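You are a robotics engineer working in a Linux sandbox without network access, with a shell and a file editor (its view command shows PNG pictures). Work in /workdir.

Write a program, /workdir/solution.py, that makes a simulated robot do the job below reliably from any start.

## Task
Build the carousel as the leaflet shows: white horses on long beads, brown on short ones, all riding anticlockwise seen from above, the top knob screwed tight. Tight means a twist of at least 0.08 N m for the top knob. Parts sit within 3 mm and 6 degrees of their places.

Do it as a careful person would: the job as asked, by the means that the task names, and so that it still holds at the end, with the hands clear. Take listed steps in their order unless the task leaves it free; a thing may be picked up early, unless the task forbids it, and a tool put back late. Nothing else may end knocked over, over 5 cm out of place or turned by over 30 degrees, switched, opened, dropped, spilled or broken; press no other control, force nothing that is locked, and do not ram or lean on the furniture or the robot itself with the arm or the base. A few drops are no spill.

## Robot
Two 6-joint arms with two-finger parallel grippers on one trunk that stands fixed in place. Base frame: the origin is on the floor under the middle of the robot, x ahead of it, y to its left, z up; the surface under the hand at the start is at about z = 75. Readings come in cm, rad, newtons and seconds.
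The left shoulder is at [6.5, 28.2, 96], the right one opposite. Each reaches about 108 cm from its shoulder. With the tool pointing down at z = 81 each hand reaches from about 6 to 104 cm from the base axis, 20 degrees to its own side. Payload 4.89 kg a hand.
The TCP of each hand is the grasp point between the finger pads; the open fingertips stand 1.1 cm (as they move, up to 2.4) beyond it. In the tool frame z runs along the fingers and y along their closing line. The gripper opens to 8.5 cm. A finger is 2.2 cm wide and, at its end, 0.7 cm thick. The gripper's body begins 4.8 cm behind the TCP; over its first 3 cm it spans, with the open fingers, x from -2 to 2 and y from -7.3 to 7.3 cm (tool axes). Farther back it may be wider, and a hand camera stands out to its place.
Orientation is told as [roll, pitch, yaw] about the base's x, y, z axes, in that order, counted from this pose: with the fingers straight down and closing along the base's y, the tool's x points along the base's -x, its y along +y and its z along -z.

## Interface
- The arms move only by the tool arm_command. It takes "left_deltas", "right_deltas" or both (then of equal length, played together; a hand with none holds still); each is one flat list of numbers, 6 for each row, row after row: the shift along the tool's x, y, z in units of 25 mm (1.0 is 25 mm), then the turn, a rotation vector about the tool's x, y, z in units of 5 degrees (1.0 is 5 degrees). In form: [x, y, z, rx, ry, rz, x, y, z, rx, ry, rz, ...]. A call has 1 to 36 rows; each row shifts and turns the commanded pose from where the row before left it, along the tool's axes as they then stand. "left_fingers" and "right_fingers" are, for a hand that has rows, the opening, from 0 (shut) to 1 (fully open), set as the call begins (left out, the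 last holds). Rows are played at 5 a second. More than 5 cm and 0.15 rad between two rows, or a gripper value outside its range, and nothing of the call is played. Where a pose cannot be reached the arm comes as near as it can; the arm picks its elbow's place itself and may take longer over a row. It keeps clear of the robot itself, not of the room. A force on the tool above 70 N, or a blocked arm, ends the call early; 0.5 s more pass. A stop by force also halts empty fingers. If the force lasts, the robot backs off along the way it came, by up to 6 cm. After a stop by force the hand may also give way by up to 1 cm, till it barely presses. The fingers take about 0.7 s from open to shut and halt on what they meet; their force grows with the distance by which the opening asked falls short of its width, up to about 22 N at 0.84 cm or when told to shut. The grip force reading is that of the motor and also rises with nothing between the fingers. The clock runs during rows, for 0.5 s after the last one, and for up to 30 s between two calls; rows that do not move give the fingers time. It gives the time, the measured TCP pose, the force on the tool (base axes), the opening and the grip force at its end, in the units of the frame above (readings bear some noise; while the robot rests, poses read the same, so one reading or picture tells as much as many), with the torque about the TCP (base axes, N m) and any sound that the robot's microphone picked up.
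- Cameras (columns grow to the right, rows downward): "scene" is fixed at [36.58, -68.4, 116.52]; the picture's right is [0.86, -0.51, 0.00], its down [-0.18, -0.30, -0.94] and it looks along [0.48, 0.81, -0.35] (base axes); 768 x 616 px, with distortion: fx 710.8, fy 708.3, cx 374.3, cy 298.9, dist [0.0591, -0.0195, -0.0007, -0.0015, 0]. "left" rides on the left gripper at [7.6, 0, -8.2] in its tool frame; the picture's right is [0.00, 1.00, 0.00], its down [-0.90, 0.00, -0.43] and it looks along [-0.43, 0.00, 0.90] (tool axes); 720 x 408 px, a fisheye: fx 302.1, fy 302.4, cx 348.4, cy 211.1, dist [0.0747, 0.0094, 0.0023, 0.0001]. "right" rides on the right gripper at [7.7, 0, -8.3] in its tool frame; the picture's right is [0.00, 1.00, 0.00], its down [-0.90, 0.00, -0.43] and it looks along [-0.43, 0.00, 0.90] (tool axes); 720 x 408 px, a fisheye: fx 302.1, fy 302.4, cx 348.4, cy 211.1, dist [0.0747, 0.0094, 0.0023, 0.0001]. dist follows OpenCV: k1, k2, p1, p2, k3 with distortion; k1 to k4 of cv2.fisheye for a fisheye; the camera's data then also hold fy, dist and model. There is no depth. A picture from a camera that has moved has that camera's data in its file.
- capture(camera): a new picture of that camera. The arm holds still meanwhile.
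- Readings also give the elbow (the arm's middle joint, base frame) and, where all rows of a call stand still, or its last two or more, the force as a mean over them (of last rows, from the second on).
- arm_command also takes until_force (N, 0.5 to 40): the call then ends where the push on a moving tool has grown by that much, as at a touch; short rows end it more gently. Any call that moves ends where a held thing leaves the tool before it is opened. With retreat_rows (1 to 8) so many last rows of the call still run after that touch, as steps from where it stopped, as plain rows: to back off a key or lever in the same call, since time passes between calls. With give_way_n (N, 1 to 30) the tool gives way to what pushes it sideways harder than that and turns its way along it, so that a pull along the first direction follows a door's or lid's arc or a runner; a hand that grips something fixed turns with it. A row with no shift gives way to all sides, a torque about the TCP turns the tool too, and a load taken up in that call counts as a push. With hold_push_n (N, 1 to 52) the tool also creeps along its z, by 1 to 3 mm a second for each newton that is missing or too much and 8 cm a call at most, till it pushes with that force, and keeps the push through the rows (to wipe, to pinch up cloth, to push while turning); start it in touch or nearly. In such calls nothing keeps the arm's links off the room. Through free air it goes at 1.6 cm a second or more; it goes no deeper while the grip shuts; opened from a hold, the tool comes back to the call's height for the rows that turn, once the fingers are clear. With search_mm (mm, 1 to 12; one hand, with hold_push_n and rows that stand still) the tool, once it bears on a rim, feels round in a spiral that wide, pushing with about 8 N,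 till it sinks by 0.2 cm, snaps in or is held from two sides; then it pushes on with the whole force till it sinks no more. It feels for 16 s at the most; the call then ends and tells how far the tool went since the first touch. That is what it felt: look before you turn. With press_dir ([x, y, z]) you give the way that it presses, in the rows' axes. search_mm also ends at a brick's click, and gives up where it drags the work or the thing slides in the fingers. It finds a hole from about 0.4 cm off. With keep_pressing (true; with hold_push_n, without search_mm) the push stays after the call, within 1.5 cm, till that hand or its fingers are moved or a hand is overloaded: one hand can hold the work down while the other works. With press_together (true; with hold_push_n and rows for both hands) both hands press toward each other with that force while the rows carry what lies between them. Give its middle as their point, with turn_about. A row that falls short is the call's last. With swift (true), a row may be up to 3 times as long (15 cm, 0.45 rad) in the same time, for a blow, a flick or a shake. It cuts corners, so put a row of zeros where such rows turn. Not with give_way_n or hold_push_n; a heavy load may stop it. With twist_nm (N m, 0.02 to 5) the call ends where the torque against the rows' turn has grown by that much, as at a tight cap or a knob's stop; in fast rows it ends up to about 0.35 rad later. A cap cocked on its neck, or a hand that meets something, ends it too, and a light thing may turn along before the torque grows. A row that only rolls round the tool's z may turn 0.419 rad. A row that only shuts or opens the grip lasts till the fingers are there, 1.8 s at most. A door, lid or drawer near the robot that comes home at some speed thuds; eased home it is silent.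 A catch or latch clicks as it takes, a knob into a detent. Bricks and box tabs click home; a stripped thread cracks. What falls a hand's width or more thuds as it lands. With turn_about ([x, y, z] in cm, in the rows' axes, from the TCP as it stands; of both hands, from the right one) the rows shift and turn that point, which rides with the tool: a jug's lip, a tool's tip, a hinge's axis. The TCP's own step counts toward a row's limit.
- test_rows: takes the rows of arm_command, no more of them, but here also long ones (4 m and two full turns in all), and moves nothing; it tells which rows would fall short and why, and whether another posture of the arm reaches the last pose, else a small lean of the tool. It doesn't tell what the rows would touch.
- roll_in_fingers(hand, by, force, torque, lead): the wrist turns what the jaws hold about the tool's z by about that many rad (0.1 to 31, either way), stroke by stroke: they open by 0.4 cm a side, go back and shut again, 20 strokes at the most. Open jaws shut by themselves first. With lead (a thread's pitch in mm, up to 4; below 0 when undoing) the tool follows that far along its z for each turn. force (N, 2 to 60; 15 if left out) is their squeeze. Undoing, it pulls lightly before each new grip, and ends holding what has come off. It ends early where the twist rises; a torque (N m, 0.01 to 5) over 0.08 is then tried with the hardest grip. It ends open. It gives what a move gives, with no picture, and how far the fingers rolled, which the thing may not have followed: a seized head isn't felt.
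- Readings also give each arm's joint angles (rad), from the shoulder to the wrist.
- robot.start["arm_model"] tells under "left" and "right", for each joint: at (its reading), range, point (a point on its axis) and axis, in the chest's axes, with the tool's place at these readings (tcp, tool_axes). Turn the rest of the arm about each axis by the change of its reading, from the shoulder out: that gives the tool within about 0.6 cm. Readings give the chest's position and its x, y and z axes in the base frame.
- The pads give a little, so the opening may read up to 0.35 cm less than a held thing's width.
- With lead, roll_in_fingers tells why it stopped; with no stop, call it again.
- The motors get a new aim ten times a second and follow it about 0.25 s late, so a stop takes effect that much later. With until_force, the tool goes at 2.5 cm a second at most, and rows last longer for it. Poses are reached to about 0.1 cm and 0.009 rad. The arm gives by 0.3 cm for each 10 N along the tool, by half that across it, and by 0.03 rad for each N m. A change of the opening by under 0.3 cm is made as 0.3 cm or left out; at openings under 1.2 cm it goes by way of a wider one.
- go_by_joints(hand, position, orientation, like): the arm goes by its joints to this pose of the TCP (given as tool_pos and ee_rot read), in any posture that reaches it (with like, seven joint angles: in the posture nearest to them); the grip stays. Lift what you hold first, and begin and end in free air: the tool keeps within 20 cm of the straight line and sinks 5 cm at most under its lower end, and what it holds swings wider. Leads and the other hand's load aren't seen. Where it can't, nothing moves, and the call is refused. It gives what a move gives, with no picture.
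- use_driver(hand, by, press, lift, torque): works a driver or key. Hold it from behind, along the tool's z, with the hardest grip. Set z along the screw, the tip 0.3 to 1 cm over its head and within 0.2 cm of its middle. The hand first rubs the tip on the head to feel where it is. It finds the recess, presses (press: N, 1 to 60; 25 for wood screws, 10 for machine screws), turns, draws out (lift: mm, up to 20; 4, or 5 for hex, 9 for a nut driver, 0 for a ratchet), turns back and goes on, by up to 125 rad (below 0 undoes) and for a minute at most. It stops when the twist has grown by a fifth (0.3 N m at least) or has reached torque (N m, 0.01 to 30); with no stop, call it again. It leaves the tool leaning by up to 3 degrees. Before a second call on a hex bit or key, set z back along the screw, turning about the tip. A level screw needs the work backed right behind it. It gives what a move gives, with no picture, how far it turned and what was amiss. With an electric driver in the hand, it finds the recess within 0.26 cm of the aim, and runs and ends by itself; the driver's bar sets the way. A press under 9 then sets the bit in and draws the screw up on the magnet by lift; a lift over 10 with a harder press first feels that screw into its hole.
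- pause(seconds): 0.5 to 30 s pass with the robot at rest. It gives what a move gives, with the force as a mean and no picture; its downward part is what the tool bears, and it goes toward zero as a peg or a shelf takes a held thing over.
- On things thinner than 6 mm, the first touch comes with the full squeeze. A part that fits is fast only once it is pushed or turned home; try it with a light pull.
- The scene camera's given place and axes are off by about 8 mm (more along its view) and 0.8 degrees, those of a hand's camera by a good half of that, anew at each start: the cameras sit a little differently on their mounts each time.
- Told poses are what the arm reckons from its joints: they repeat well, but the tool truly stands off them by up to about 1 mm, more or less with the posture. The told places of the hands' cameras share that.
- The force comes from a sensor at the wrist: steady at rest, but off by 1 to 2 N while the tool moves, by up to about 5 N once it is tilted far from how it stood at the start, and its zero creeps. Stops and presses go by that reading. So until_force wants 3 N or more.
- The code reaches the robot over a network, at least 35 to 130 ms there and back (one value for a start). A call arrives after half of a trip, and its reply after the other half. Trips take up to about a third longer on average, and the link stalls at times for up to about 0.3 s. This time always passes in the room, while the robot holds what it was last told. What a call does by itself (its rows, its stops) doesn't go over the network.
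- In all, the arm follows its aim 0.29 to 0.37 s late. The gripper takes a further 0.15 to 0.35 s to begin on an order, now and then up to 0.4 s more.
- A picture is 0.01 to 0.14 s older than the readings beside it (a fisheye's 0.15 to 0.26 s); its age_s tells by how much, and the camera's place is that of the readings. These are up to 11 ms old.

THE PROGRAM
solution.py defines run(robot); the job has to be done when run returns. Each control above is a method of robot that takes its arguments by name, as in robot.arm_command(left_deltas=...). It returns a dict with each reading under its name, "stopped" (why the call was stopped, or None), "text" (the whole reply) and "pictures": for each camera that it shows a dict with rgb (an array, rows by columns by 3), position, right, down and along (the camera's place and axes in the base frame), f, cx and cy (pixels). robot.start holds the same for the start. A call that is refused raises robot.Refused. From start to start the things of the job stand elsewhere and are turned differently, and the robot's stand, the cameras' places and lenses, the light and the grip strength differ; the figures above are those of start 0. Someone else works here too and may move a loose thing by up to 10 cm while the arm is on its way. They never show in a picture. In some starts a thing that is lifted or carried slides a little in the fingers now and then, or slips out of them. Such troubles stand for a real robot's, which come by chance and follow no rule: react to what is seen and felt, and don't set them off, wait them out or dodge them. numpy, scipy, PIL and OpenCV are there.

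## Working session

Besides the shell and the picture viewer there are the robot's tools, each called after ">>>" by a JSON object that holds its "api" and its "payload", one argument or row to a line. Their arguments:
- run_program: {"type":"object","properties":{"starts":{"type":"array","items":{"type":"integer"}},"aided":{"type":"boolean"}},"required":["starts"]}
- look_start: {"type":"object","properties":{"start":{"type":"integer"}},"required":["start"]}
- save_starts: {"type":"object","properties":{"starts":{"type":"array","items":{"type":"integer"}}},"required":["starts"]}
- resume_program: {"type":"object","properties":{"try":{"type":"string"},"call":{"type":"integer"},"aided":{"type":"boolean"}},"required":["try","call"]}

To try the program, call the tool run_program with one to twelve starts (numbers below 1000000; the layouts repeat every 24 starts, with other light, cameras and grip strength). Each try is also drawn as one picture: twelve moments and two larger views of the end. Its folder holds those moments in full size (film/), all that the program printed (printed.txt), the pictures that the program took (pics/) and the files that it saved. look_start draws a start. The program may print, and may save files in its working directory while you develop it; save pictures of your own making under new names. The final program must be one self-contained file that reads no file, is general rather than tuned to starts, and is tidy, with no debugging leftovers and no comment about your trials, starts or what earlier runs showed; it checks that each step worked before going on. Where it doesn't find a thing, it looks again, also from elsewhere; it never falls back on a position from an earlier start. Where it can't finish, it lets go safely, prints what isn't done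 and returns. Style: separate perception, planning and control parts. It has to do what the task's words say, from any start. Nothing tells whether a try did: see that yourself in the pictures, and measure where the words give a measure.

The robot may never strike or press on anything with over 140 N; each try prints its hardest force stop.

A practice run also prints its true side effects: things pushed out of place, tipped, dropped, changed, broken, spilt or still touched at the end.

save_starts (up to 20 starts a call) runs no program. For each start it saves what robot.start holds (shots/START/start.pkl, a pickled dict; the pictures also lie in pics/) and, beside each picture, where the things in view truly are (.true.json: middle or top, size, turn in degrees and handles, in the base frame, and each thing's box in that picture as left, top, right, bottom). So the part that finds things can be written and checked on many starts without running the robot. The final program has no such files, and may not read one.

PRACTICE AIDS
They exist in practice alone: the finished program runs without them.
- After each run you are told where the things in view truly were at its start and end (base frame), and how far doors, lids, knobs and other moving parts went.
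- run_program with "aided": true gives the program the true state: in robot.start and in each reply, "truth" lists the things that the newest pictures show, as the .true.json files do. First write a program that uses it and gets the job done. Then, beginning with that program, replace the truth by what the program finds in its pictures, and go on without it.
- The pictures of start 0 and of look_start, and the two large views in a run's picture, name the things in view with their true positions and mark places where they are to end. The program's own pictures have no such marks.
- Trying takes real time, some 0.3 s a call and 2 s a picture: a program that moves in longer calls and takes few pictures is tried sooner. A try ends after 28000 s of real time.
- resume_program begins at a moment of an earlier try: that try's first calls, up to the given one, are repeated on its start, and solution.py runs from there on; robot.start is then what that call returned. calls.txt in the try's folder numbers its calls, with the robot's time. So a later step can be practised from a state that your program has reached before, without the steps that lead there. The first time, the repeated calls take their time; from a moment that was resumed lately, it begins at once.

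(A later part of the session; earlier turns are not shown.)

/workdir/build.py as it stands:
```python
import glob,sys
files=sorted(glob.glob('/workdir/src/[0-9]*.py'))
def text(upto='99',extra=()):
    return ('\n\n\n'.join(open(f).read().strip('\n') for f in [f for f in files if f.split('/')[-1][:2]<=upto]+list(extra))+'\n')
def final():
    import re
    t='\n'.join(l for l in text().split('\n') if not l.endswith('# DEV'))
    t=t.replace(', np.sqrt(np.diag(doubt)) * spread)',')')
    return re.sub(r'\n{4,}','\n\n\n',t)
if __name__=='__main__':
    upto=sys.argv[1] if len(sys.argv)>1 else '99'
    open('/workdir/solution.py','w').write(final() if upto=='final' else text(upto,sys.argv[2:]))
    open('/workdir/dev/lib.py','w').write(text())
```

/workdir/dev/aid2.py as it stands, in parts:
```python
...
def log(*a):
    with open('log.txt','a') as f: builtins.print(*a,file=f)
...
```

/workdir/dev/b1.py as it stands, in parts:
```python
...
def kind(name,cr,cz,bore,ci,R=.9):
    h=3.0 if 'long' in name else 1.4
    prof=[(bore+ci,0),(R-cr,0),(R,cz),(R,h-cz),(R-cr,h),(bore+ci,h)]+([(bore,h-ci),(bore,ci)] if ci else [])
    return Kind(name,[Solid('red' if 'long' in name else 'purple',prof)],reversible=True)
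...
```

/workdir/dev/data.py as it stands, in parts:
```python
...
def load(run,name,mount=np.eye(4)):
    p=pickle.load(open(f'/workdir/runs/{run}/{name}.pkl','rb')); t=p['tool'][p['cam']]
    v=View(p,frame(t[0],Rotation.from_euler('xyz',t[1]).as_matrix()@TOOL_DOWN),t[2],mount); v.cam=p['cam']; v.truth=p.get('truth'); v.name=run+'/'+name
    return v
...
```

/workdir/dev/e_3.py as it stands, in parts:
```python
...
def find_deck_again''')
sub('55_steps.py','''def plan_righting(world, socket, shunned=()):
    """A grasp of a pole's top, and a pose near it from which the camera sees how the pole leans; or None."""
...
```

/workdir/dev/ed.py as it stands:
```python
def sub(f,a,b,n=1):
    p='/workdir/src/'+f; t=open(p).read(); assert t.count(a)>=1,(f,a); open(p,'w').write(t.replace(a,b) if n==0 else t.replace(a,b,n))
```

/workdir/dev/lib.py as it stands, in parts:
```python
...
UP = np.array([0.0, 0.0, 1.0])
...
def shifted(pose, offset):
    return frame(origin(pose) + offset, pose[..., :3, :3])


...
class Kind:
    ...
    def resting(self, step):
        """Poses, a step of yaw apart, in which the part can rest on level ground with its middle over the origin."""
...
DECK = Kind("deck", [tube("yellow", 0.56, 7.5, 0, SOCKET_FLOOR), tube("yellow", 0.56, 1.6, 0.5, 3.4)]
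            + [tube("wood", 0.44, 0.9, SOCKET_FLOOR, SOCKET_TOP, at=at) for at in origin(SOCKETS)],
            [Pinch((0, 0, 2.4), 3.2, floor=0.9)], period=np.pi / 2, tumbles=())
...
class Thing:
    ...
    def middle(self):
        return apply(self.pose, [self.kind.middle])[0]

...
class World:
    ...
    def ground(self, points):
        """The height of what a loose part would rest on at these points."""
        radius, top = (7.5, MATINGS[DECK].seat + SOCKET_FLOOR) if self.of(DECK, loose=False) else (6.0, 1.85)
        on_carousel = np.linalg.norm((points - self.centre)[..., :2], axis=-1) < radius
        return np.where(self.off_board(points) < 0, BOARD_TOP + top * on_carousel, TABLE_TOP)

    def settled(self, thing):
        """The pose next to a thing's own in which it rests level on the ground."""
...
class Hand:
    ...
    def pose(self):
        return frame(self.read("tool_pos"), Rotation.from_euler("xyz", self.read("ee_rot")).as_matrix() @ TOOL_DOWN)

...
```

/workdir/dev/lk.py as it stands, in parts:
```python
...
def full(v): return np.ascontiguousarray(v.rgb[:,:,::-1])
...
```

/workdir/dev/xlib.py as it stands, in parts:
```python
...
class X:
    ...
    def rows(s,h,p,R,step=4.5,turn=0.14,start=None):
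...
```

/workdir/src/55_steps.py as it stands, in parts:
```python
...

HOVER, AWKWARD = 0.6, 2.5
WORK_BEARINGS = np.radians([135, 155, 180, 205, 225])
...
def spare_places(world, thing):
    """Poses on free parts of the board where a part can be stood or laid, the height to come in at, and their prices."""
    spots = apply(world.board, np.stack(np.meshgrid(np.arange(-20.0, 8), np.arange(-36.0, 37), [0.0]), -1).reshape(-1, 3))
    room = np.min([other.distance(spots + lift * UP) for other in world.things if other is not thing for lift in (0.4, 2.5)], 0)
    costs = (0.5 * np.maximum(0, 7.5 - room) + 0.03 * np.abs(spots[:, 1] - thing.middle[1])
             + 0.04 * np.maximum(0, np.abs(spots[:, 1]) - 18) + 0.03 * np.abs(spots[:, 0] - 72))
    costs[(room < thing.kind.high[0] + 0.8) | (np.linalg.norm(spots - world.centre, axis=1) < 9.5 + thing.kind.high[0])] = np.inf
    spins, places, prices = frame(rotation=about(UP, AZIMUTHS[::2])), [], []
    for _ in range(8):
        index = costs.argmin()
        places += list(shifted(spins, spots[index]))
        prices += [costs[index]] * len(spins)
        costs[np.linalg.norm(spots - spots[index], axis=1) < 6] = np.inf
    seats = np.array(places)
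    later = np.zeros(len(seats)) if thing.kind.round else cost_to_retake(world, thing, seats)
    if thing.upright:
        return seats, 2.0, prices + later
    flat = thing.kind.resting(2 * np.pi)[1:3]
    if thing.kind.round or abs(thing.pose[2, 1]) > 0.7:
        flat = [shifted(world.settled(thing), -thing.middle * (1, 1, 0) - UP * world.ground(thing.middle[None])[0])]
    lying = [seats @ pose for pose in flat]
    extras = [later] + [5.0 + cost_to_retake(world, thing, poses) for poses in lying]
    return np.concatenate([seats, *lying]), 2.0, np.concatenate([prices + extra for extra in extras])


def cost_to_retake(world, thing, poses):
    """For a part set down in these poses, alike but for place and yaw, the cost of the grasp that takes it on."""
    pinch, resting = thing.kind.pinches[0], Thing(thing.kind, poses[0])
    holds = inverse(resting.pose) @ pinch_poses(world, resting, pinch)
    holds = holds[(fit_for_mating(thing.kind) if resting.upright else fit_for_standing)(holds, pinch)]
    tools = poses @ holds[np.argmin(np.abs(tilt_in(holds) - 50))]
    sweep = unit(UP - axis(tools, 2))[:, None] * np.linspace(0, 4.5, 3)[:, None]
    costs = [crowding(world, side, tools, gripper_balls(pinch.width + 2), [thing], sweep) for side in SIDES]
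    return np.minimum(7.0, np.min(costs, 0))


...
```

```bash
cd /workdir/dev && PYTHONPATH=. python - <<'EOF'
from ed import sub
sub('55_steps.py', '''    flat = thing.kind.resting(2 * np.pi)[1:3]
    if thing.kind.round or abs(thing.pose[2, 1]) > 0.7:
        flat = [shifted(world.settled(thing), -thing.middle * (1, 1, 0) - UP * world.ground(thing.middle[None])[0])]
    lying = [seats @ pose for pose in flat]
''', '''    stances = [shifted(world.settled(thing), -thing.middle * (1, 1, 0) - UP * world.ground(thing.middle[None])[0])]
    if not thing.kind.round and abs(thing.pose[2, 1]) < 0.7:
        stances += list(thing.kind.resting(2 * np.pi)[1:3])
    lying = [seats @ stance for stance in stances]
''')
sub('55_steps.py', '''    tools = poses @ holds[np.argmin''', '''    if not len(holds):
        return np.full(len(poses), HOPELESS)
    tools = poses @ holds[np.argmin''')
sub('55_steps.py', '''np.minimum(7.0, np.min(costs, 0))''', '''np.minimum(HOPELESS, np.min(costs, 0))''')
sub('55_steps.py', '''HOVER, AWKWARD = 0.6, 2.5''', '''HOVER, AWKWARD, HOPELESS = 0.6, 2.5, 7.0''')
EOF
grep -B5 -A4 TROUBLE /tmp/dry17/log.txt | cut -c1-150
```

```text
   home [ 0.   0.  -0.2]
      .67 l t 128.2 n 1 [83.93 -5.43 81.41] e [0. 0. 0.] F [0. 0. 0.] 0.0 w 4.6 left_fing  
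      .68 l t 129.6 n 4 [82.03 -5.32 85.48] e [0. 0. 0.] F [0. 0. 0.] 0.0 w 4.6   
WORLD call 70 [85.  -5.5 75.9] white horse [ 94.9 -15.6  77.6] lying; brown horse [73.  -7.6 78.7]; white horse [93.7  9.7 78.7]; brown horse [65.  -0
FETCH white horse [ 94.85 -15.57  77.55] left (170, -36) w 4.6 open 6.0 cost 5.2 [-1.34  0.44  4.27]
TROUBLE Trouble the arm has no free way
FETCH white horse [ 94.85 -15.57  77.55] left (170, -34) w 4.8 open 6.0 cost 6.2 [-1.25  0.46  4.3 ]
TROUBLE Trouble the arm has no free way
FETCH white horse [ 94.85 -15.57  77.55] left (159, -41) w 0.7 open 2.0 cost 4.8 [-1.5   0.42  4.22]
      .72 l t 141.4 n 40 [ 90.98 -14.91  86.47] e [-0. -0.  0.] F [0. 0. 0.] 0.0 w 2.0 left_fing  
      .75 l t 142.79999999999998 n 1 [ 90.98 -14.91  86.47] e [ 0. -0.  0.] F [0. 0. 0.] 0.0 w 2.0   
      .76 l t 145.2 n 9 [ 92.48 -15.33  82.25] e [0. 0. 0.] F [0. 0. 0.] 0.0 w 2.0 until_for  
```

```bash
cd /workdir && cat > dev/slip.py <<'EOF'
_attach=attach
def attach(b,robot):
    _attach(b,robot)
    rng=np.random.default_rng(int(abs(robot.start['left_tool_pos'][0]*1000+robot.start['pictures']['left']['f']*1000)))
    st={'load':None,'left':0}
    for h in b.hands.values():
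        def wrapped(h=h,inner=h.robot):
            class Slippery:
                start=robot.start
                def __getattr__(s,name): return getattr(inner,name)
                def arm_command(s,**k):
                    key=h.side+'_deltas'; rows=np.reshape(k[key],(-1,6))
                    if h.load is None or h.side+'_fingers' in k: return inner.arm_command(**k)
                    if st['load'] is not h.load:
                        p=0.12 if h.load.thing.kind is DECK else 0.3
                        st['load']=h.load; st['left']=int(rng.integers(4,90)) if rng.random()<p else 10**6
                    if len(rows)<=st['left']:
                        st['left']-=len(rows); return inner.arm_command(**k)
                    n=max(1,st['left']); st['left']=10**6
                    inner.arm_command(**{**k,key:rows[:n].ravel().tolist()})
                    inner.arm_command(**{key:[0.0]*12,h.side+'_fingers':min(1.0,(h.width+0.9)/8.5)})
                    r=dict(inner.arm_command(**{key:[0.0]*6,h.side+'_fingers':0.0})); r['stopped']='the held thing left the tool (INJECTED)'
                    log('INJECT',h.load.thing.kind.name,r[h.side+'_tool_pos'])
                    return r
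            return Slippery()
        h.robot=wrapped()
EOF
python build.py 99 dev/aid2.py dev/slip.py && cd dev && TUMBLE=5 SEED=1 OMP_NUM_THREADS=1 python fake2.py 3 | cut -c1-200; TUMBLE=3 SEED=1 OMP_NUM_THREADS=1 python fake2.py 0,1,2,4 | cut -c1-200 & TUMBLE=4 SEED=1 OMP_NUM_THREADS=1 python fake2.py 5,6,7,8 | cut -c1-200; wait
```

```text
3 clock 1443 calls 771 pics 87 cpu 32 {'FETCH': 18, 'DRAG': 9, 'ASIDE': 2, 'RIGHT': 4, 'ROUND': 2} ["HEADING 3 ('right', (48, 50), np.float64(0.5070154109862902))"] [] 
0 clock 1414 calls 762 pics 89 cpu 22 {'FETCH': 19, 'DRAG': 8, 'ASIDE': 3, 'RIGHT': 4, 'ROUND': 2} ["HEADING 0 ('left', (-47, 50), np.float64(0.5148901543739035))"] [] 
1 clock 1474 calls 779 pics 88 cpu 22 {'FETCH': 19, 'DRAG': 7, 'ASIDE': 3, 'RIGHT': 4, 'ROUND': 2} ["HEADING 1 ('right', (45, 50), np.float64(0.45268806563129876))"] [] 
2 clock 1511 calls 812 pics 89 cpu 23 {'FETCH': 18, 'DRAG': 11, 'ASIDE': 2, 'RIGHT': 4, 'ROUND': 2} ["HEADING 2 ('right', (48, 50), np.float64(0.47878394428810783))"] [] 
4 clock 1412 calls 742 pics 85 cpu 20 {'FETCH': 18, 'DRAG': 7, 'ASIDE': 2, 'RIGHT': 4, 'ROUND': 2} ["HEADING 0 ('right', (-25, 50), np.float64(0.6547208976047344))"] [] 
5 clock 1465 calls 791 pics 88 cpu 21 {'FETCH': 19, 'DRAG': 7, 'ASIDE': 3, 'RIGHT': 4, 'ROUND': 2} ["HEADING 1 ('right', (45, 50), np.float64(0.45726951478416333))"] [] 
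6 clock 1394 calls 753 pics 85 cpu 21 {'FETCH': 18, 'DRAG': 7, 'ASIDE': 2, 'RIGHT': 4, 'ROUND': 2} ["HEADING 2 ('right', (45, 50), np.float64(0.4894203352081728))"] [] 
7 clock 1491 calls 803 pics 93 cpu 29 {'FETCH': 20, 'DRAG': 9, 'ASIDE': 4, 'RIGHT': 4, 'ROUND': 2} ["HEADING 3 ('left', (-48, 50), np.float64(0.4431979696185003))"] [] 
8 clock 1439 calls 769 pics 88 cpu 17 {'FETCH': 19, 'DRAG': 7, 'ASIDE': 3, 'RIGHT': 4, 'ROUND': 2} ["HEADING 0 ('right', (45, 50), np.float64(0.4921559604403068))"] [] 
```

>>> {"api": "run_program", "payload": {
  "starts": [198,200,201,202,203,204,205],
  "aided": true
}}

```text
start 198: the program ran to its end; ended at 3323 s after 1681 calls; force stops 0; side effects: none; picture: runs/023_start198/film.png
truly, at the start (base frame, cm): carousel deck middle [90.8, 22.9, 77.6], turned 106.0 degrees; centre column middle [67.4, 24.8, 80.1], turned 79.0 degrees; striped canopy middle [86.5, -33.0, 78.1], turned -90.0 degrees; carousel pole middle [74.0, 19.5, 81.2], turned -90.0 degrees; long bead middle [72.5, -9.6, 77.4], turned 19.0 degrees; carousel horse middle [65.9, -6.0, 78.7], turned -107.0 degrees; carousel pole middle [74.0, 14.5, 81.2], turned -90.0 degrees; short bead middle [78.1, -18.9, 76.6], turned 170.0 degrees; carousel horse middle [89.9, -22.0, 78.7], turned -5.0 degrees; carousel pole middle [74.0, 9.5, 81.2], turned -90.0 degrees; long bead middle [74.0, -30.5, 77.4], turned -90.0 degrees; carousel horse middle [64.3, 5.8, 78.7], turned 106.0 degrees; carousel pole middle [74.0, 4.5, 81.2], turned -90.0 degrees; short bead middle [73.0, -13.6, 76.6], turned -119.0 degrees; carousel horse middle [69.3, 16.2, 78.7], turned -118.0 degrees; top knob middle [74.0, -36.5, 77.8], turned -90.0 degrees
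truly, at the end (base frame, cm): carousel deck middle [84.9, -5.5, 79.8], turned -173.0 degrees; centre column middle [84.9, -5.5, 85.7], turned 118.0 degrees; striped canopy middle [84.9, -5.5, 90.9], turned -59.0 degrees; carousel pole middle [81.7, -9.6, 84.2], turned -157.0 degrees; long bead middle [89.0, -8.6, 81.8], turned 114.0 degrees; carousel horse middle [80.6, -2.3, 84.6], turned -131.0 degrees; short bead middle [81.8, -9.6, 81.0], turned -164.0 degrees; carousel horse middle [81.9, -9.6, 83.0], turned -20.0 degrees; carousel pole middle [89.0, -8.6, 84.2], turned -94.0 degrees; long bead middle [80.8, -2.2, 81.8], turned -59.0 degrees; carousel horse middle [89.1, -8.5, 84.6], turned 43.0 degrees; carousel horse middle [88.1, -1.4, 83.0], turned 156.0 degrees; top knob middle [65.8, -24.5, 77.3], turned -90.0 degrees
Stopped: the knob isn't on its seat. Not done: the top knob, screwing the knob tight.

start 200: the program ran to its end; ended at 2154 s after 1083 calls; force stops 0; side effects: none; picture: runs/023_start200/film.png
truly, at the start (base frame, cm): carousel deck middle [91.5, 22.0, 77.6], turned -90.0 degrees; centre column middle [71.8, 22.2, 80.1], turned 52.0 degrees; striped canopy middle [91.5, -33.0, 78.1], turned -90.0 degrees; carousel pole middle [79.0, 19.5, 81.2], turned -90.0 degrees; long bead middle [73.4, -4.6, 77.4], turned 107.0 degrees; carousel horse middle [72.2, -20.6, 78.7], turned -155.0 degrees; carousel pole middle [79.0, 14.5, 81.2], turned -90.0 degrees; short bead middle [83.2, 4.6, 76.6], turned 123.0 degrees; carousel horse middle [98.5, -17.6, 78.7], turned -145.0 degrees; carousel pole middle [79.0, 9.5, 81.2], turned -90.0 degrees; long bead middle [79.0, -30.5, 77.4], turned -90.0 degrees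; carousel horse middle [103.5, -5.5, 77.8], turned 91.0 degrees; carousel pole middle [79.0, 4.5, 81.2], turned -90.0 degrees; short bead middle [69.5, -4.1, 76.6], turned -77.0 degrees; carousel horse middle [74.3, 13.6, 78.7], turned -114.0 degrees; top knob middle [79.0, -36.5, 77.8], turned -90.0 degrees
truly, at the end (base frame, cm): carousel deck middle [89.9, -5.5, 79.8], turned 83.0 degrees; centre column middle [89.9, -5.5, 85.7], turned 42.0 degrees; striped canopy middle [89.9, -5.5, 90.9], turned -77.0 degrees; carousel pole middle [94.0, -2.4, 84.2], turned -34.0 degrees; long bead middle [85.7, -8.7, 81.8], turned 99.0 degrees; carousel horse middle [85.8, -8.7, 84.6], turned -51.0 degrees; carousel pole middle [85.7, -8.6, 84.2], turned 177.0 degrees; short bead middle [93.0, -9.6, 81.0], turned -95.0 degrees; carousel horse middle [86.6, -1.6, 83.0], turned -142.0 degrees; carousel pole middle [86.7, -1.4, 84.2], turned 169.0 degrees; long bead middle [94.0, -2.4, 81.8], turned 51.0 degrees; carousel horse middle [93.9, -2.4, 84.6], turned 128.0 degrees; carousel pole middle [93.1, -9.6, 84.2], turned -157.0 degrees; short bead middle [86.7, -1.4, 81.0], turned -73.0 degrees; carousel horse middle [93.1, -9.6, 83.0], turned 35.0 degrees; top knob middle [89.9, -5.5, 95.1], turned -73.0 degrees
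The carousel is built and its knob is tight.

start 201: the program ran to its end; ended at 2594 s after 1192 calls; force stops 0; side effects: none; picture: runs/023_start201/film.png
truly, at the start (base frame, cm): carousel deck middle [92.6, 28.5, 77.6], turned 165.0 degrees; centre column middle [79.4, 15.2, 80.1], turned -33.0 degrees; striped canopy middle [86.5, -33.0, 78.1], turned -90.0 degrees; carousel pole middle [74.0, 19.5, 81.2], turned -90.0 degrees; long bead middle [64.6, 3.2, 77.4], turned 23.0 degrees; carousel horse middle [97.1, -4.2, 77.8], turned -150.0 degrees; carousel pole middle [74.0, 14.5, 81.2], turned -90.0 degrees; short bead middle [77.9, -18.4, 76.6], turned 30.0 degrees; carousel horse middle [66.2, -13.4, 78.7], turned -28.0 degrees; carousel pole middle [74.0, 9.5, 81.2], turned -90.0 degrees; long bead middle [74.0, -30.5, 77.4], turned -90.0 degrees; carousel horse middle [92.5, 14.8, 78.7], turned -85.0 degrees; carousel pole middle [74.0, 4.5, 81.2], turned -90.0 degrees; short bead middle [98.9, -12.9, 75.7], turned -168.0 degrees; carousel horse middle [78.4, 24.4, 78.7], turned -107.0 degrees; top knob middle [64.4, -36.5, 77.3], turned -5.0 degrees
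truly, at the end (base frame, cm): carousel deck middle [85.0, -5.6, 79.8], turned -90.0 degrees; centre column middle [85.0, -5.6, 85.7], turned -175.0 degrees; striped canopy middle [86.5, -33.0, 78.1], turned -90.0 degrees; carousel pole middle [88.7, -9.3, 84.2], turned 106.0 degrees; long bead middle [64.6, 3.2, 77.4], turned 23.0 degrees; carousel horse middle [71.0, -4.5, 78.7], turned -108.0 degrees; carousel pole middle [81.3, -9.3, 84.2], turned -98.0 degrees; short bead middle [77.9, -18.4, 76.6], turned 30.0 degrees; carousel horse middle [66.2, -13.4, 78.7], turned -28.0 degrees; carousel pole middle [81.3, -1.9, 84.2], turned -90.0 degrees; long bead middle [74.0, -30.5, 77.4], turned -90.0 degrees; carousel horse middle [92.5, 14.8, 78.7], turned -85.0 degrees; carousel pole middle [57.8, -22.4, 75.6], turned 101.0 degrees; short bead middle [98.9, -12.9, 75.7], turned -168.0 degrees; carousel horse middle [78.4, 24.4, 78.7], turned -107.0 degrees; top knob middle [64.3, -37.0, 77.3], turned -95.0 degrees
Stopped: no pole is to be seen. Not done: the poles, the beads, the horses, the canopy, the top knob, screwing the knob tight.

start 202: the program ran to its end; ended at 1892 s after 934 calls; force stops 0; side effects: none; picture: runs/023_start202/film.png
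truly, at the start (base frame, cm): carousel deck middle [93.3, 26.7, 77.6], turned -83.0 degrees; centre column middle [88.9, 14.3, 80.1], turned -86.0 degrees; striped canopy middle [86.5, -33.0, 78.1], turned -90.0 degrees; carousel pole middle [74.0, 19.5, 81.2], turned -90.0 degrees; long bead middle [87.7, -15.7, 77.4], turned 38.0 degrees; carousel horse middle [77.0, -18.8, 78.7], turned 128.0 degrees; carousel pole middle [74.0, 14.5, 81.2], turned -90.0 degrees; short bead middle [72.0, 0.5, 76.6], turned -105.0 degrees; carousel horse middle [88.9, -22.3, 78.7], turned 5.0 degrees; carousel pole middle [74.0, 9.5, 81.2], turned -90.0 degrees; long bead middle [74.0, -30.5, 77.4], turned -90.0 degrees; carousel horse middle [92.2, 10.3, 78.7], turned 1.0 degrees; carousel pole middle [74.0, 4.5, 81.2], turned -90.0 degrees; short bead middle [69.9, -7.4, 76.6], turned 90.0 degrees; carousel horse middle [68.4, 23.1, 78.7], turned 47.0 degrees; top knob middle [74.0, -36.5, 77.8], turned -90.0 degrees
truly, at the end (base frame, cm): carousel deck middle [84.8, -5.5, 79.8], turned 86.0 degrees; centre column middle [84.8, -5.5, 85.7], turned 86.0 degrees; striped canopy middle [84.8, -5.5, 90.9], turned -74.0 degrees; carousel pole middle [88.7, -2.2, 84.2], turned -38.0 degrees; long bead middle [88.7, -2.2, 81.8], turned 9.0 degrees; carousel horse middle [88.6, -2.2, 84.6], turned 132.0 degrees; carousel pole middle [80.8, -8.9, 84.2], turned 169.0 degrees; short bead middle [88.2, -9.5, 81.0], turned 8.0 degrees; carousel horse middle [81.3, -1.7, 83.0], turned -139.0 degrees; carousel pole middle [81.4, -1.6, 84.2], turned 176.0 degrees; long bead middle [80.8, -8.9, 81.8], turned -78.0 degrees; carousel horse middle [80.9, -9.0, 84.6], turned -51.0 degrees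; carousel pole middle [88.2, -9.5, 84.2], turned -141.0 degrees; short bead middle [81.4, -1.6, 81.0], turned 86.0 degrees; carousel horse middle [88.3, -9.4, 83.0], turned 40.0 degrees; top knob middle [84.8, -5.5, 95.1], turned 131.0 degrees
The carousel is built and its knob is tight.

start 203: the program ran to its end; ended at 2151 s after 977 calls; force stops 0; side effects: ride bead0 on the floor; picture: runs/023_start203/film.png
truly, at the start (base frame, cm): carousel deck middle [93.6, 24.1, 77.6], turned -78.0 degrees; centre column middle [71.5, 0.4, 80.1], turned 54.0 degrees; striped canopy middle [91.5, -33.0, 78.1], turned -90.0 degrees; carousel pole middle [79.0, 19.5, 81.2], turned -90.0 degrees; long bead middle [90.8, -16.9, 77.4], turned -121.0 degrees; carousel horse middle [75.7, -10.9, 78.7], turned -3.0 degrees; carousel pole middle [79.0, 14.5, 81.2], turned -90.0 degrees; short bead middle [70.5, -14.5, 76.6], turned -28.0 degrees; carousel horse middle [95.6, -21.6, 78.7], turned -156.0 degrees; carousel pole middle [79.0, 9.5, 81.2], turned -90.0 degrees; long bead middle [79.0, -30.5, 77.4], turned -90.0 degrees; carousel horse middle [73.8, 21.5, 78.7], turned 112.0 degrees; carousel pole middle [79.0, 4.5, 81.2], turned -90.0 degrees; short bead middle [83.6, -16.5, 76.6], turned -54.0 degrees; carousel horse middle [100.6, 2.9, 78.2], turned -71.0 degrees; top knob middle [79.0, -36.5, 77.8], turned -90.0 degrees
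truly, at the end (base frame, cm): carousel deck middle [89.9, -5.6, 79.8], turned 180.0 degrees; centre column middle [89.9, -5.5, 85.7], turned -17.0 degrees; striped canopy middle [91.5, -33.0, 78.1], turned -90.0 degrees; carousel pole middle [86.3, -1.9, 84.2], turned 71.0 degrees; carousel horse middle [75.7, -10.9, 78.7], turned -3.0 degrees; carousel pole middle [93.6, -9.3, 84.2], turned -12.0 degrees; short bead middle [86.2, -9.2, 81.0], turned 63.0 degrees; carousel horse middle [95.6, -21.6, 78.7], turned -156.0 degrees; carousel pole middle [86.3, -9.2, 84.2], turned -3.0 degrees; long bead middle [93.6, -9.3, 81.8], turned 14.0 degrees; carousel horse middle [73.8, 21.5, 78.7], turned 112.0 degrees; carousel pole middle [93.6, -1.9, 84.2], turned 34.0 degrees; short bead middle [83.6, -16.5, 76.6], turned -54.0 degrees; carousel horse middle [70.1, 9.4, 78.7], turned -60.0 degrees; top knob middle [79.0, -36.5, 77.8], turned -90.0 degrees
Stopped: no long bead is to be seen. Not done: the beads, the horses, the canopy, the top knob, screwing the knob tight.

start 204: the program ran to its end; ended at 1069 s after 542 calls; force stops 0; side effects: none; picture: runs/023_start204/film.png
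truly, at the start (base frame, cm): carousel deck middle [86.5, 17.0, 77.6], turned -90.0 degrees; centre column middle [65.0, 15.5, 80.1], turned -180.0 degrees; striped canopy middle [86.5, -38.0, 78.1], turned -90.0 degrees; carousel pole middle [74.0, 14.5, 81.2], turned -90.0 degrees; long bead middle [87.3, -22.2, 77.4], turned 12.0 degrees; carousel horse middle [65.0, 0.7, 78.7], turned 162.0 degrees; carousel pole middle [74.0, 9.5, 81.2], turned -90.0 degrees; short bead middle [74.7, -4.0, 76.6], turned 121.0 degrees; carousel horse middle [65.8, -14.7, 78.7], turned -155.0 degrees; carousel pole middle [74.0, 4.5, 81.2], turned -90.0 degrees; long bead middle [74.0, -35.5, 77.4], turned -90.0 degrees; carousel horse middle [66.8, 8.8, 78.7], turned -108.0 degrees; carousel pole middle [74.0, -0.5, 81.2], turned -90.0 degrees; short bead middle [71.1, -8.1, 76.6], turned 114.0 degrees; carousel horse middle [87.4, 4.7, 78.7], turned -125.0 degrees; top knob middle [74.0, -41.5, 77.8], turned -90.0 degrees
truly, at the end (base frame, cm): carousel deck middle [85.0, -10.5, 79.8], turned 0.0 degrees; centre column middle [85.0, -10.5, 85.7], turned 135.0 degrees; striped canopy middle [86.5, -38.0, 78.1], turned -90.0 degrees; carousel pole middle [88.7, -14.2, 84.2], turned -15.0 degrees; long bead middle [87.3, -22.2, 77.4], turned 12.0 degrees; carousel horse middle [65.0, 0.7, 78.7], turned 162.0 degrees; carousel pole middle [75.6, -0.2, 76.3], turned -144.0 degrees; short bead middle [83.1, 13.4, 76.6], turned -178.0 degrees; carousel horse middle [65.8, -14.7, 78.7], turned -155.0 degrees; carousel pole middle [81.3, -14.2, 84.2], turned -98.0 degrees; long bead middle [74.0, -35.5, 77.4], turned -90.0 degrees; carousel horse middle [64.9, 9.4, 78.7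], turned -132.0 degrees; carousel pole middle [81.3, -6.9, 84.2], turned -90.0 degrees; short bead middle [69.9, -6.6, 76.6], turned 136.0 degrees; carousel horse middle [87.4, 4.7, 78.7], turned -125.0 degrees; top knob middle [74.0, -41.5, 77.8], turned -90.0 degrees
Stopped: no pole is to be seen. Not done: the poles, the beads, the horses, the canopy, the top knob, screwing the knob tight.

start 205: the program ran to its end; ended at 1958 s after 985 calls; force stops 0; side effects: none; picture: runs/023_start205/film.png
truly, at the start (base frame, cm): carousel deck middle [96.8, 37.6, 77.6], turned 110.0 degrees; centre column middle [74.0, 15.0, 80.1], turned 49.0 degrees; striped canopy middle [91.5, -23.0, 78.1], turned -90.0 degrees; carousel pole middle [79.0, 29.5, 81.2], turned -90.0 degrees; long bead middle [69.2, 14.4, 77.4], turned -38.0 degrees; carousel horse middle [103.3, -5.7, 77.8], turned -49.0 degrees; carousel pole middle [79.0, 24.5, 81.2], turned -90.0 degrees; short bead middle [101.0, 7.8, 75.7], turned -144.0 degrees; carousel horse middle [91.2, -7.6, 78.7], turned 45.0 degrees; carousel pole middle [79.0, 19.5, 81.2], turned -90.0 degrees; long bead middle [69.3, -28.1, 77.4], turned 22.0 degrees; carousel horse middle [70.6, 30.6, 78.7], turned -172.0 degrees; carousel pole middle [79.0, 14.5, 81.2], turned -90.0 degrees; short bead middle [69.7, -1.0, 76.6], turned -42.0 degrees; carousel horse middle [71.4, 5.3, 78.7], turned 132.0 degrees; top knob middle [79.0, -26.5, 77.8], turned -90.0 degrees
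truly, at the end (base frame, cm): carousel deck middle [90.0, 4.5, 79.8], turned -103.0 degrees; centre column middle [90.0, 4.5, 85.7], turned -126.0 degrees; striped canopy middle [90.0, 4.5, 90.9], turned -81.0 degrees; carousel pole middle [87.3, 8.9, 84.2], turned -71.0 degrees; long bead middle [94.4, 7.1, 81.8], turned 2.0 degrees; carousel horse middle [94.4, 7.3, 84.6], turned 122.0 degrees; carousel horse middle [87.2, 8.8, 83.0], turned -148.0 degrees; carousel pole middle [92.8, 0.1, 84.2], turned -122.0 degrees; long bead middle [85.6, 1.7, 81.8], turned -128.0 degrees; carousel horse middle [85.6, 1.5, 84.6], turned -56.0 degrees; carousel pole middle [85.6, 1.7, 84.2], turned 154.0 degrees; short bead middle [87.3, 8.9, 81.0], turned -49.0 degrees; carousel horse middle [92.9, 0.2, 83.0], turned 34.0 degrees; top knob middle [90.0, 4.5, 95.1], turned -89.0 degrees
The carousel is built and its knob is tight.
```

```bash
cd /workdir; ls; wc -l src/*.py; for k in 198 201 204 203; do echo "== $k"; grep "INJECT\|TROUBLE\|SLIPPED\|leant\|Traceback" runs/023_start$k/log.txt | cut -c1-150; done
```

```text
build.py
dev
pics
runs
shots
solution.py
src
src_old1
src_old2
src_old3
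src_old4
src_old5
start0
tr.py
v
    12 src/00_head.py
   203 src/10_geometry.py
   288 src/20_kit.py
   150 src/30_camera.py
   150 src/35_fit.py
   141 src/40_find.py
   126 src/45_close.py
   254 src/50_planning.py
   302 src/55_steps.py
   110 src/60_control.py
   184 src/65_builder.py
   353 src/70_job.py
  2273 total
== 198
INJECT deck [82.19, 4.81, 95.89]
      .45 l t 106.2 n 53 [82.19  4.81 95.89] e [10.61 11.4  -2.7 ] F [ 0.4  1.6 -0.6] -0.19 w 0.0  the held thing left the tool (INJECTED) 
TROUBLE Slipped the deck slipped out of the fingers
INJECT pole [77.86, 12.85, 90.45]
      .150 l t 333.6 n 25 [77.86 12.85 90.45] e [ 0.91 12.17  2.83] F [-0.3  0.1  0.3] 0.02 w 0.0  the held thing left the tool (INJECTED) 
TROUBLE Slipped the pole slipped out of the fingers
TROUBLE Mislaid the fingers didn't close on the part
TROUBLE Mislaid the fingers didn't close on the part
TROUBLE Mislaid the fingers didn't close on the part
TROUBLE Mislaid no pole is to be seen
INJECT knob [84.38, -5.91, 97.69]
      .917 r t 2001.0 n 1 [84.38 -5.91 97.69] e [ 0.07  0.08 -0.08] F [-2.3  1.1  0.6] -0.05 w 2.75  the held thing left the tool (INJECTED) 
TROUBLE Mislaid the knob isn't on its seat
TROUBLE Mislaid the knob isn't on its seat
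TROUBLE Mislaid a part is no longer where it was seen
TROUBLE Mislaid a part is no longer where it was seen
TROUBLE Mislaid a part is no longer where it was seen
TROUBLE Mislaid the fingers didn't close on the part
TROUBLE Mislaid a part is no longer where it was seen
TROUBLE Mislaid a part is no longer where it was seen
TROUBLE Trouble the part can't be set down as it is held
TROUBLE Mislaid a part is no longer where it was seen
TROUBLE Mislaid the knob isn't on its seat
Traceback (most recent call last):
== 201
TROUBLE Slipped the deck slipped out of the fingers
TROUBLE Trouble the pole doesn't go on
TROUBLE Mislaid a part is no longer where it was seen
INJECT pole [80.64, -1.44, 84.97]
      .387 l t 711.3 n 6 [80.64 -1.44 84.97] e [-0.02  0.01  0.07] F [ 1.1 -0.2  0.6] -0.03 w 0.81 until_for the held thing left the tool (INJECTED) 
TROUBLE Mislaid no pole is to be seen
TROUBLE Mislaid no pole is to be seen
TROUBLE Mislaid no pole is to be seen
TROUBLE Mislaid no pole is to be seen
TROUBLE Mislaid no pole is to be seen
TROUBLE Mislaid no pole is to be seen
TROUBLE Mislaid no pole is to be seen
TROUBLE Mislaid no pole is to be seen
TROUBLE Mislaid no pole is to be seen
TROUBLE Mislaid no pole is to be seen
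TROUBLE Mislaid no pole is to be seen
TROUBLE Mislaid no pole is to be seen
Traceback (most recent call last):
== 204
TROUBLE Slipped the deck slipped out of the fingers
INJECT pole [79.34, -4.83, 87.42]
      .164 l t 346.2 n 3 [79.34 -4.83 87.42] e [-1.5   1.43  0.13] F [-0.6 -0.1 -0.7] 0.08 w 0.0  the held thing left the tool (INJECTED) 
   SLIPPED at the entry
TROUBLE Mislaid the pole isn't on its seat
TROUBLE Mislaid no pole is to be seen
Traceback (most recent call last):
== 203
INJECT long bead [87.26, -11.42, 97.47]
      .288 r t 568.2 n 56 [ 87.26 -11.42  97.47] e [ 6.51 -9.61  4.04] F [ 2.  -1.4 -0.2] 0.14 w 0.0  the held thing left the tool (INJECTED) 
TROUBLE Slipped the long bead slipped out of the fingers
INJECT long bead [80.85, -3.15, 98.43]
      .335 l t 676.9 n 28 [80.85 -3.15 98.43] e [10.65 -1.95 17.35] F [ 0.8  0.5 -0.5] -0.04 w 0.0  the held thing left the tool (INJECTED) 
TROUBLE Slipped the long bead slipped out of the fingers
TROUBLE Mislaid no long bead is to be seen
TROUBLE Mislaid no long bead is to be seen
TROUBLE Mislaid no long bead is to be seen
TROUBLE Mislaid no long bead is to be seen
TROUBLE Mislaid no long bead is to be seen
TROUBLE Mislaid no long bead is to be seen
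TROUBLE Mislaid no long bead is to be seen
TROUBLE Mislaid no long bead is to be seen
TROUBLE Mislaid no long bead is to be seen
Traceback (most recent call last):
```

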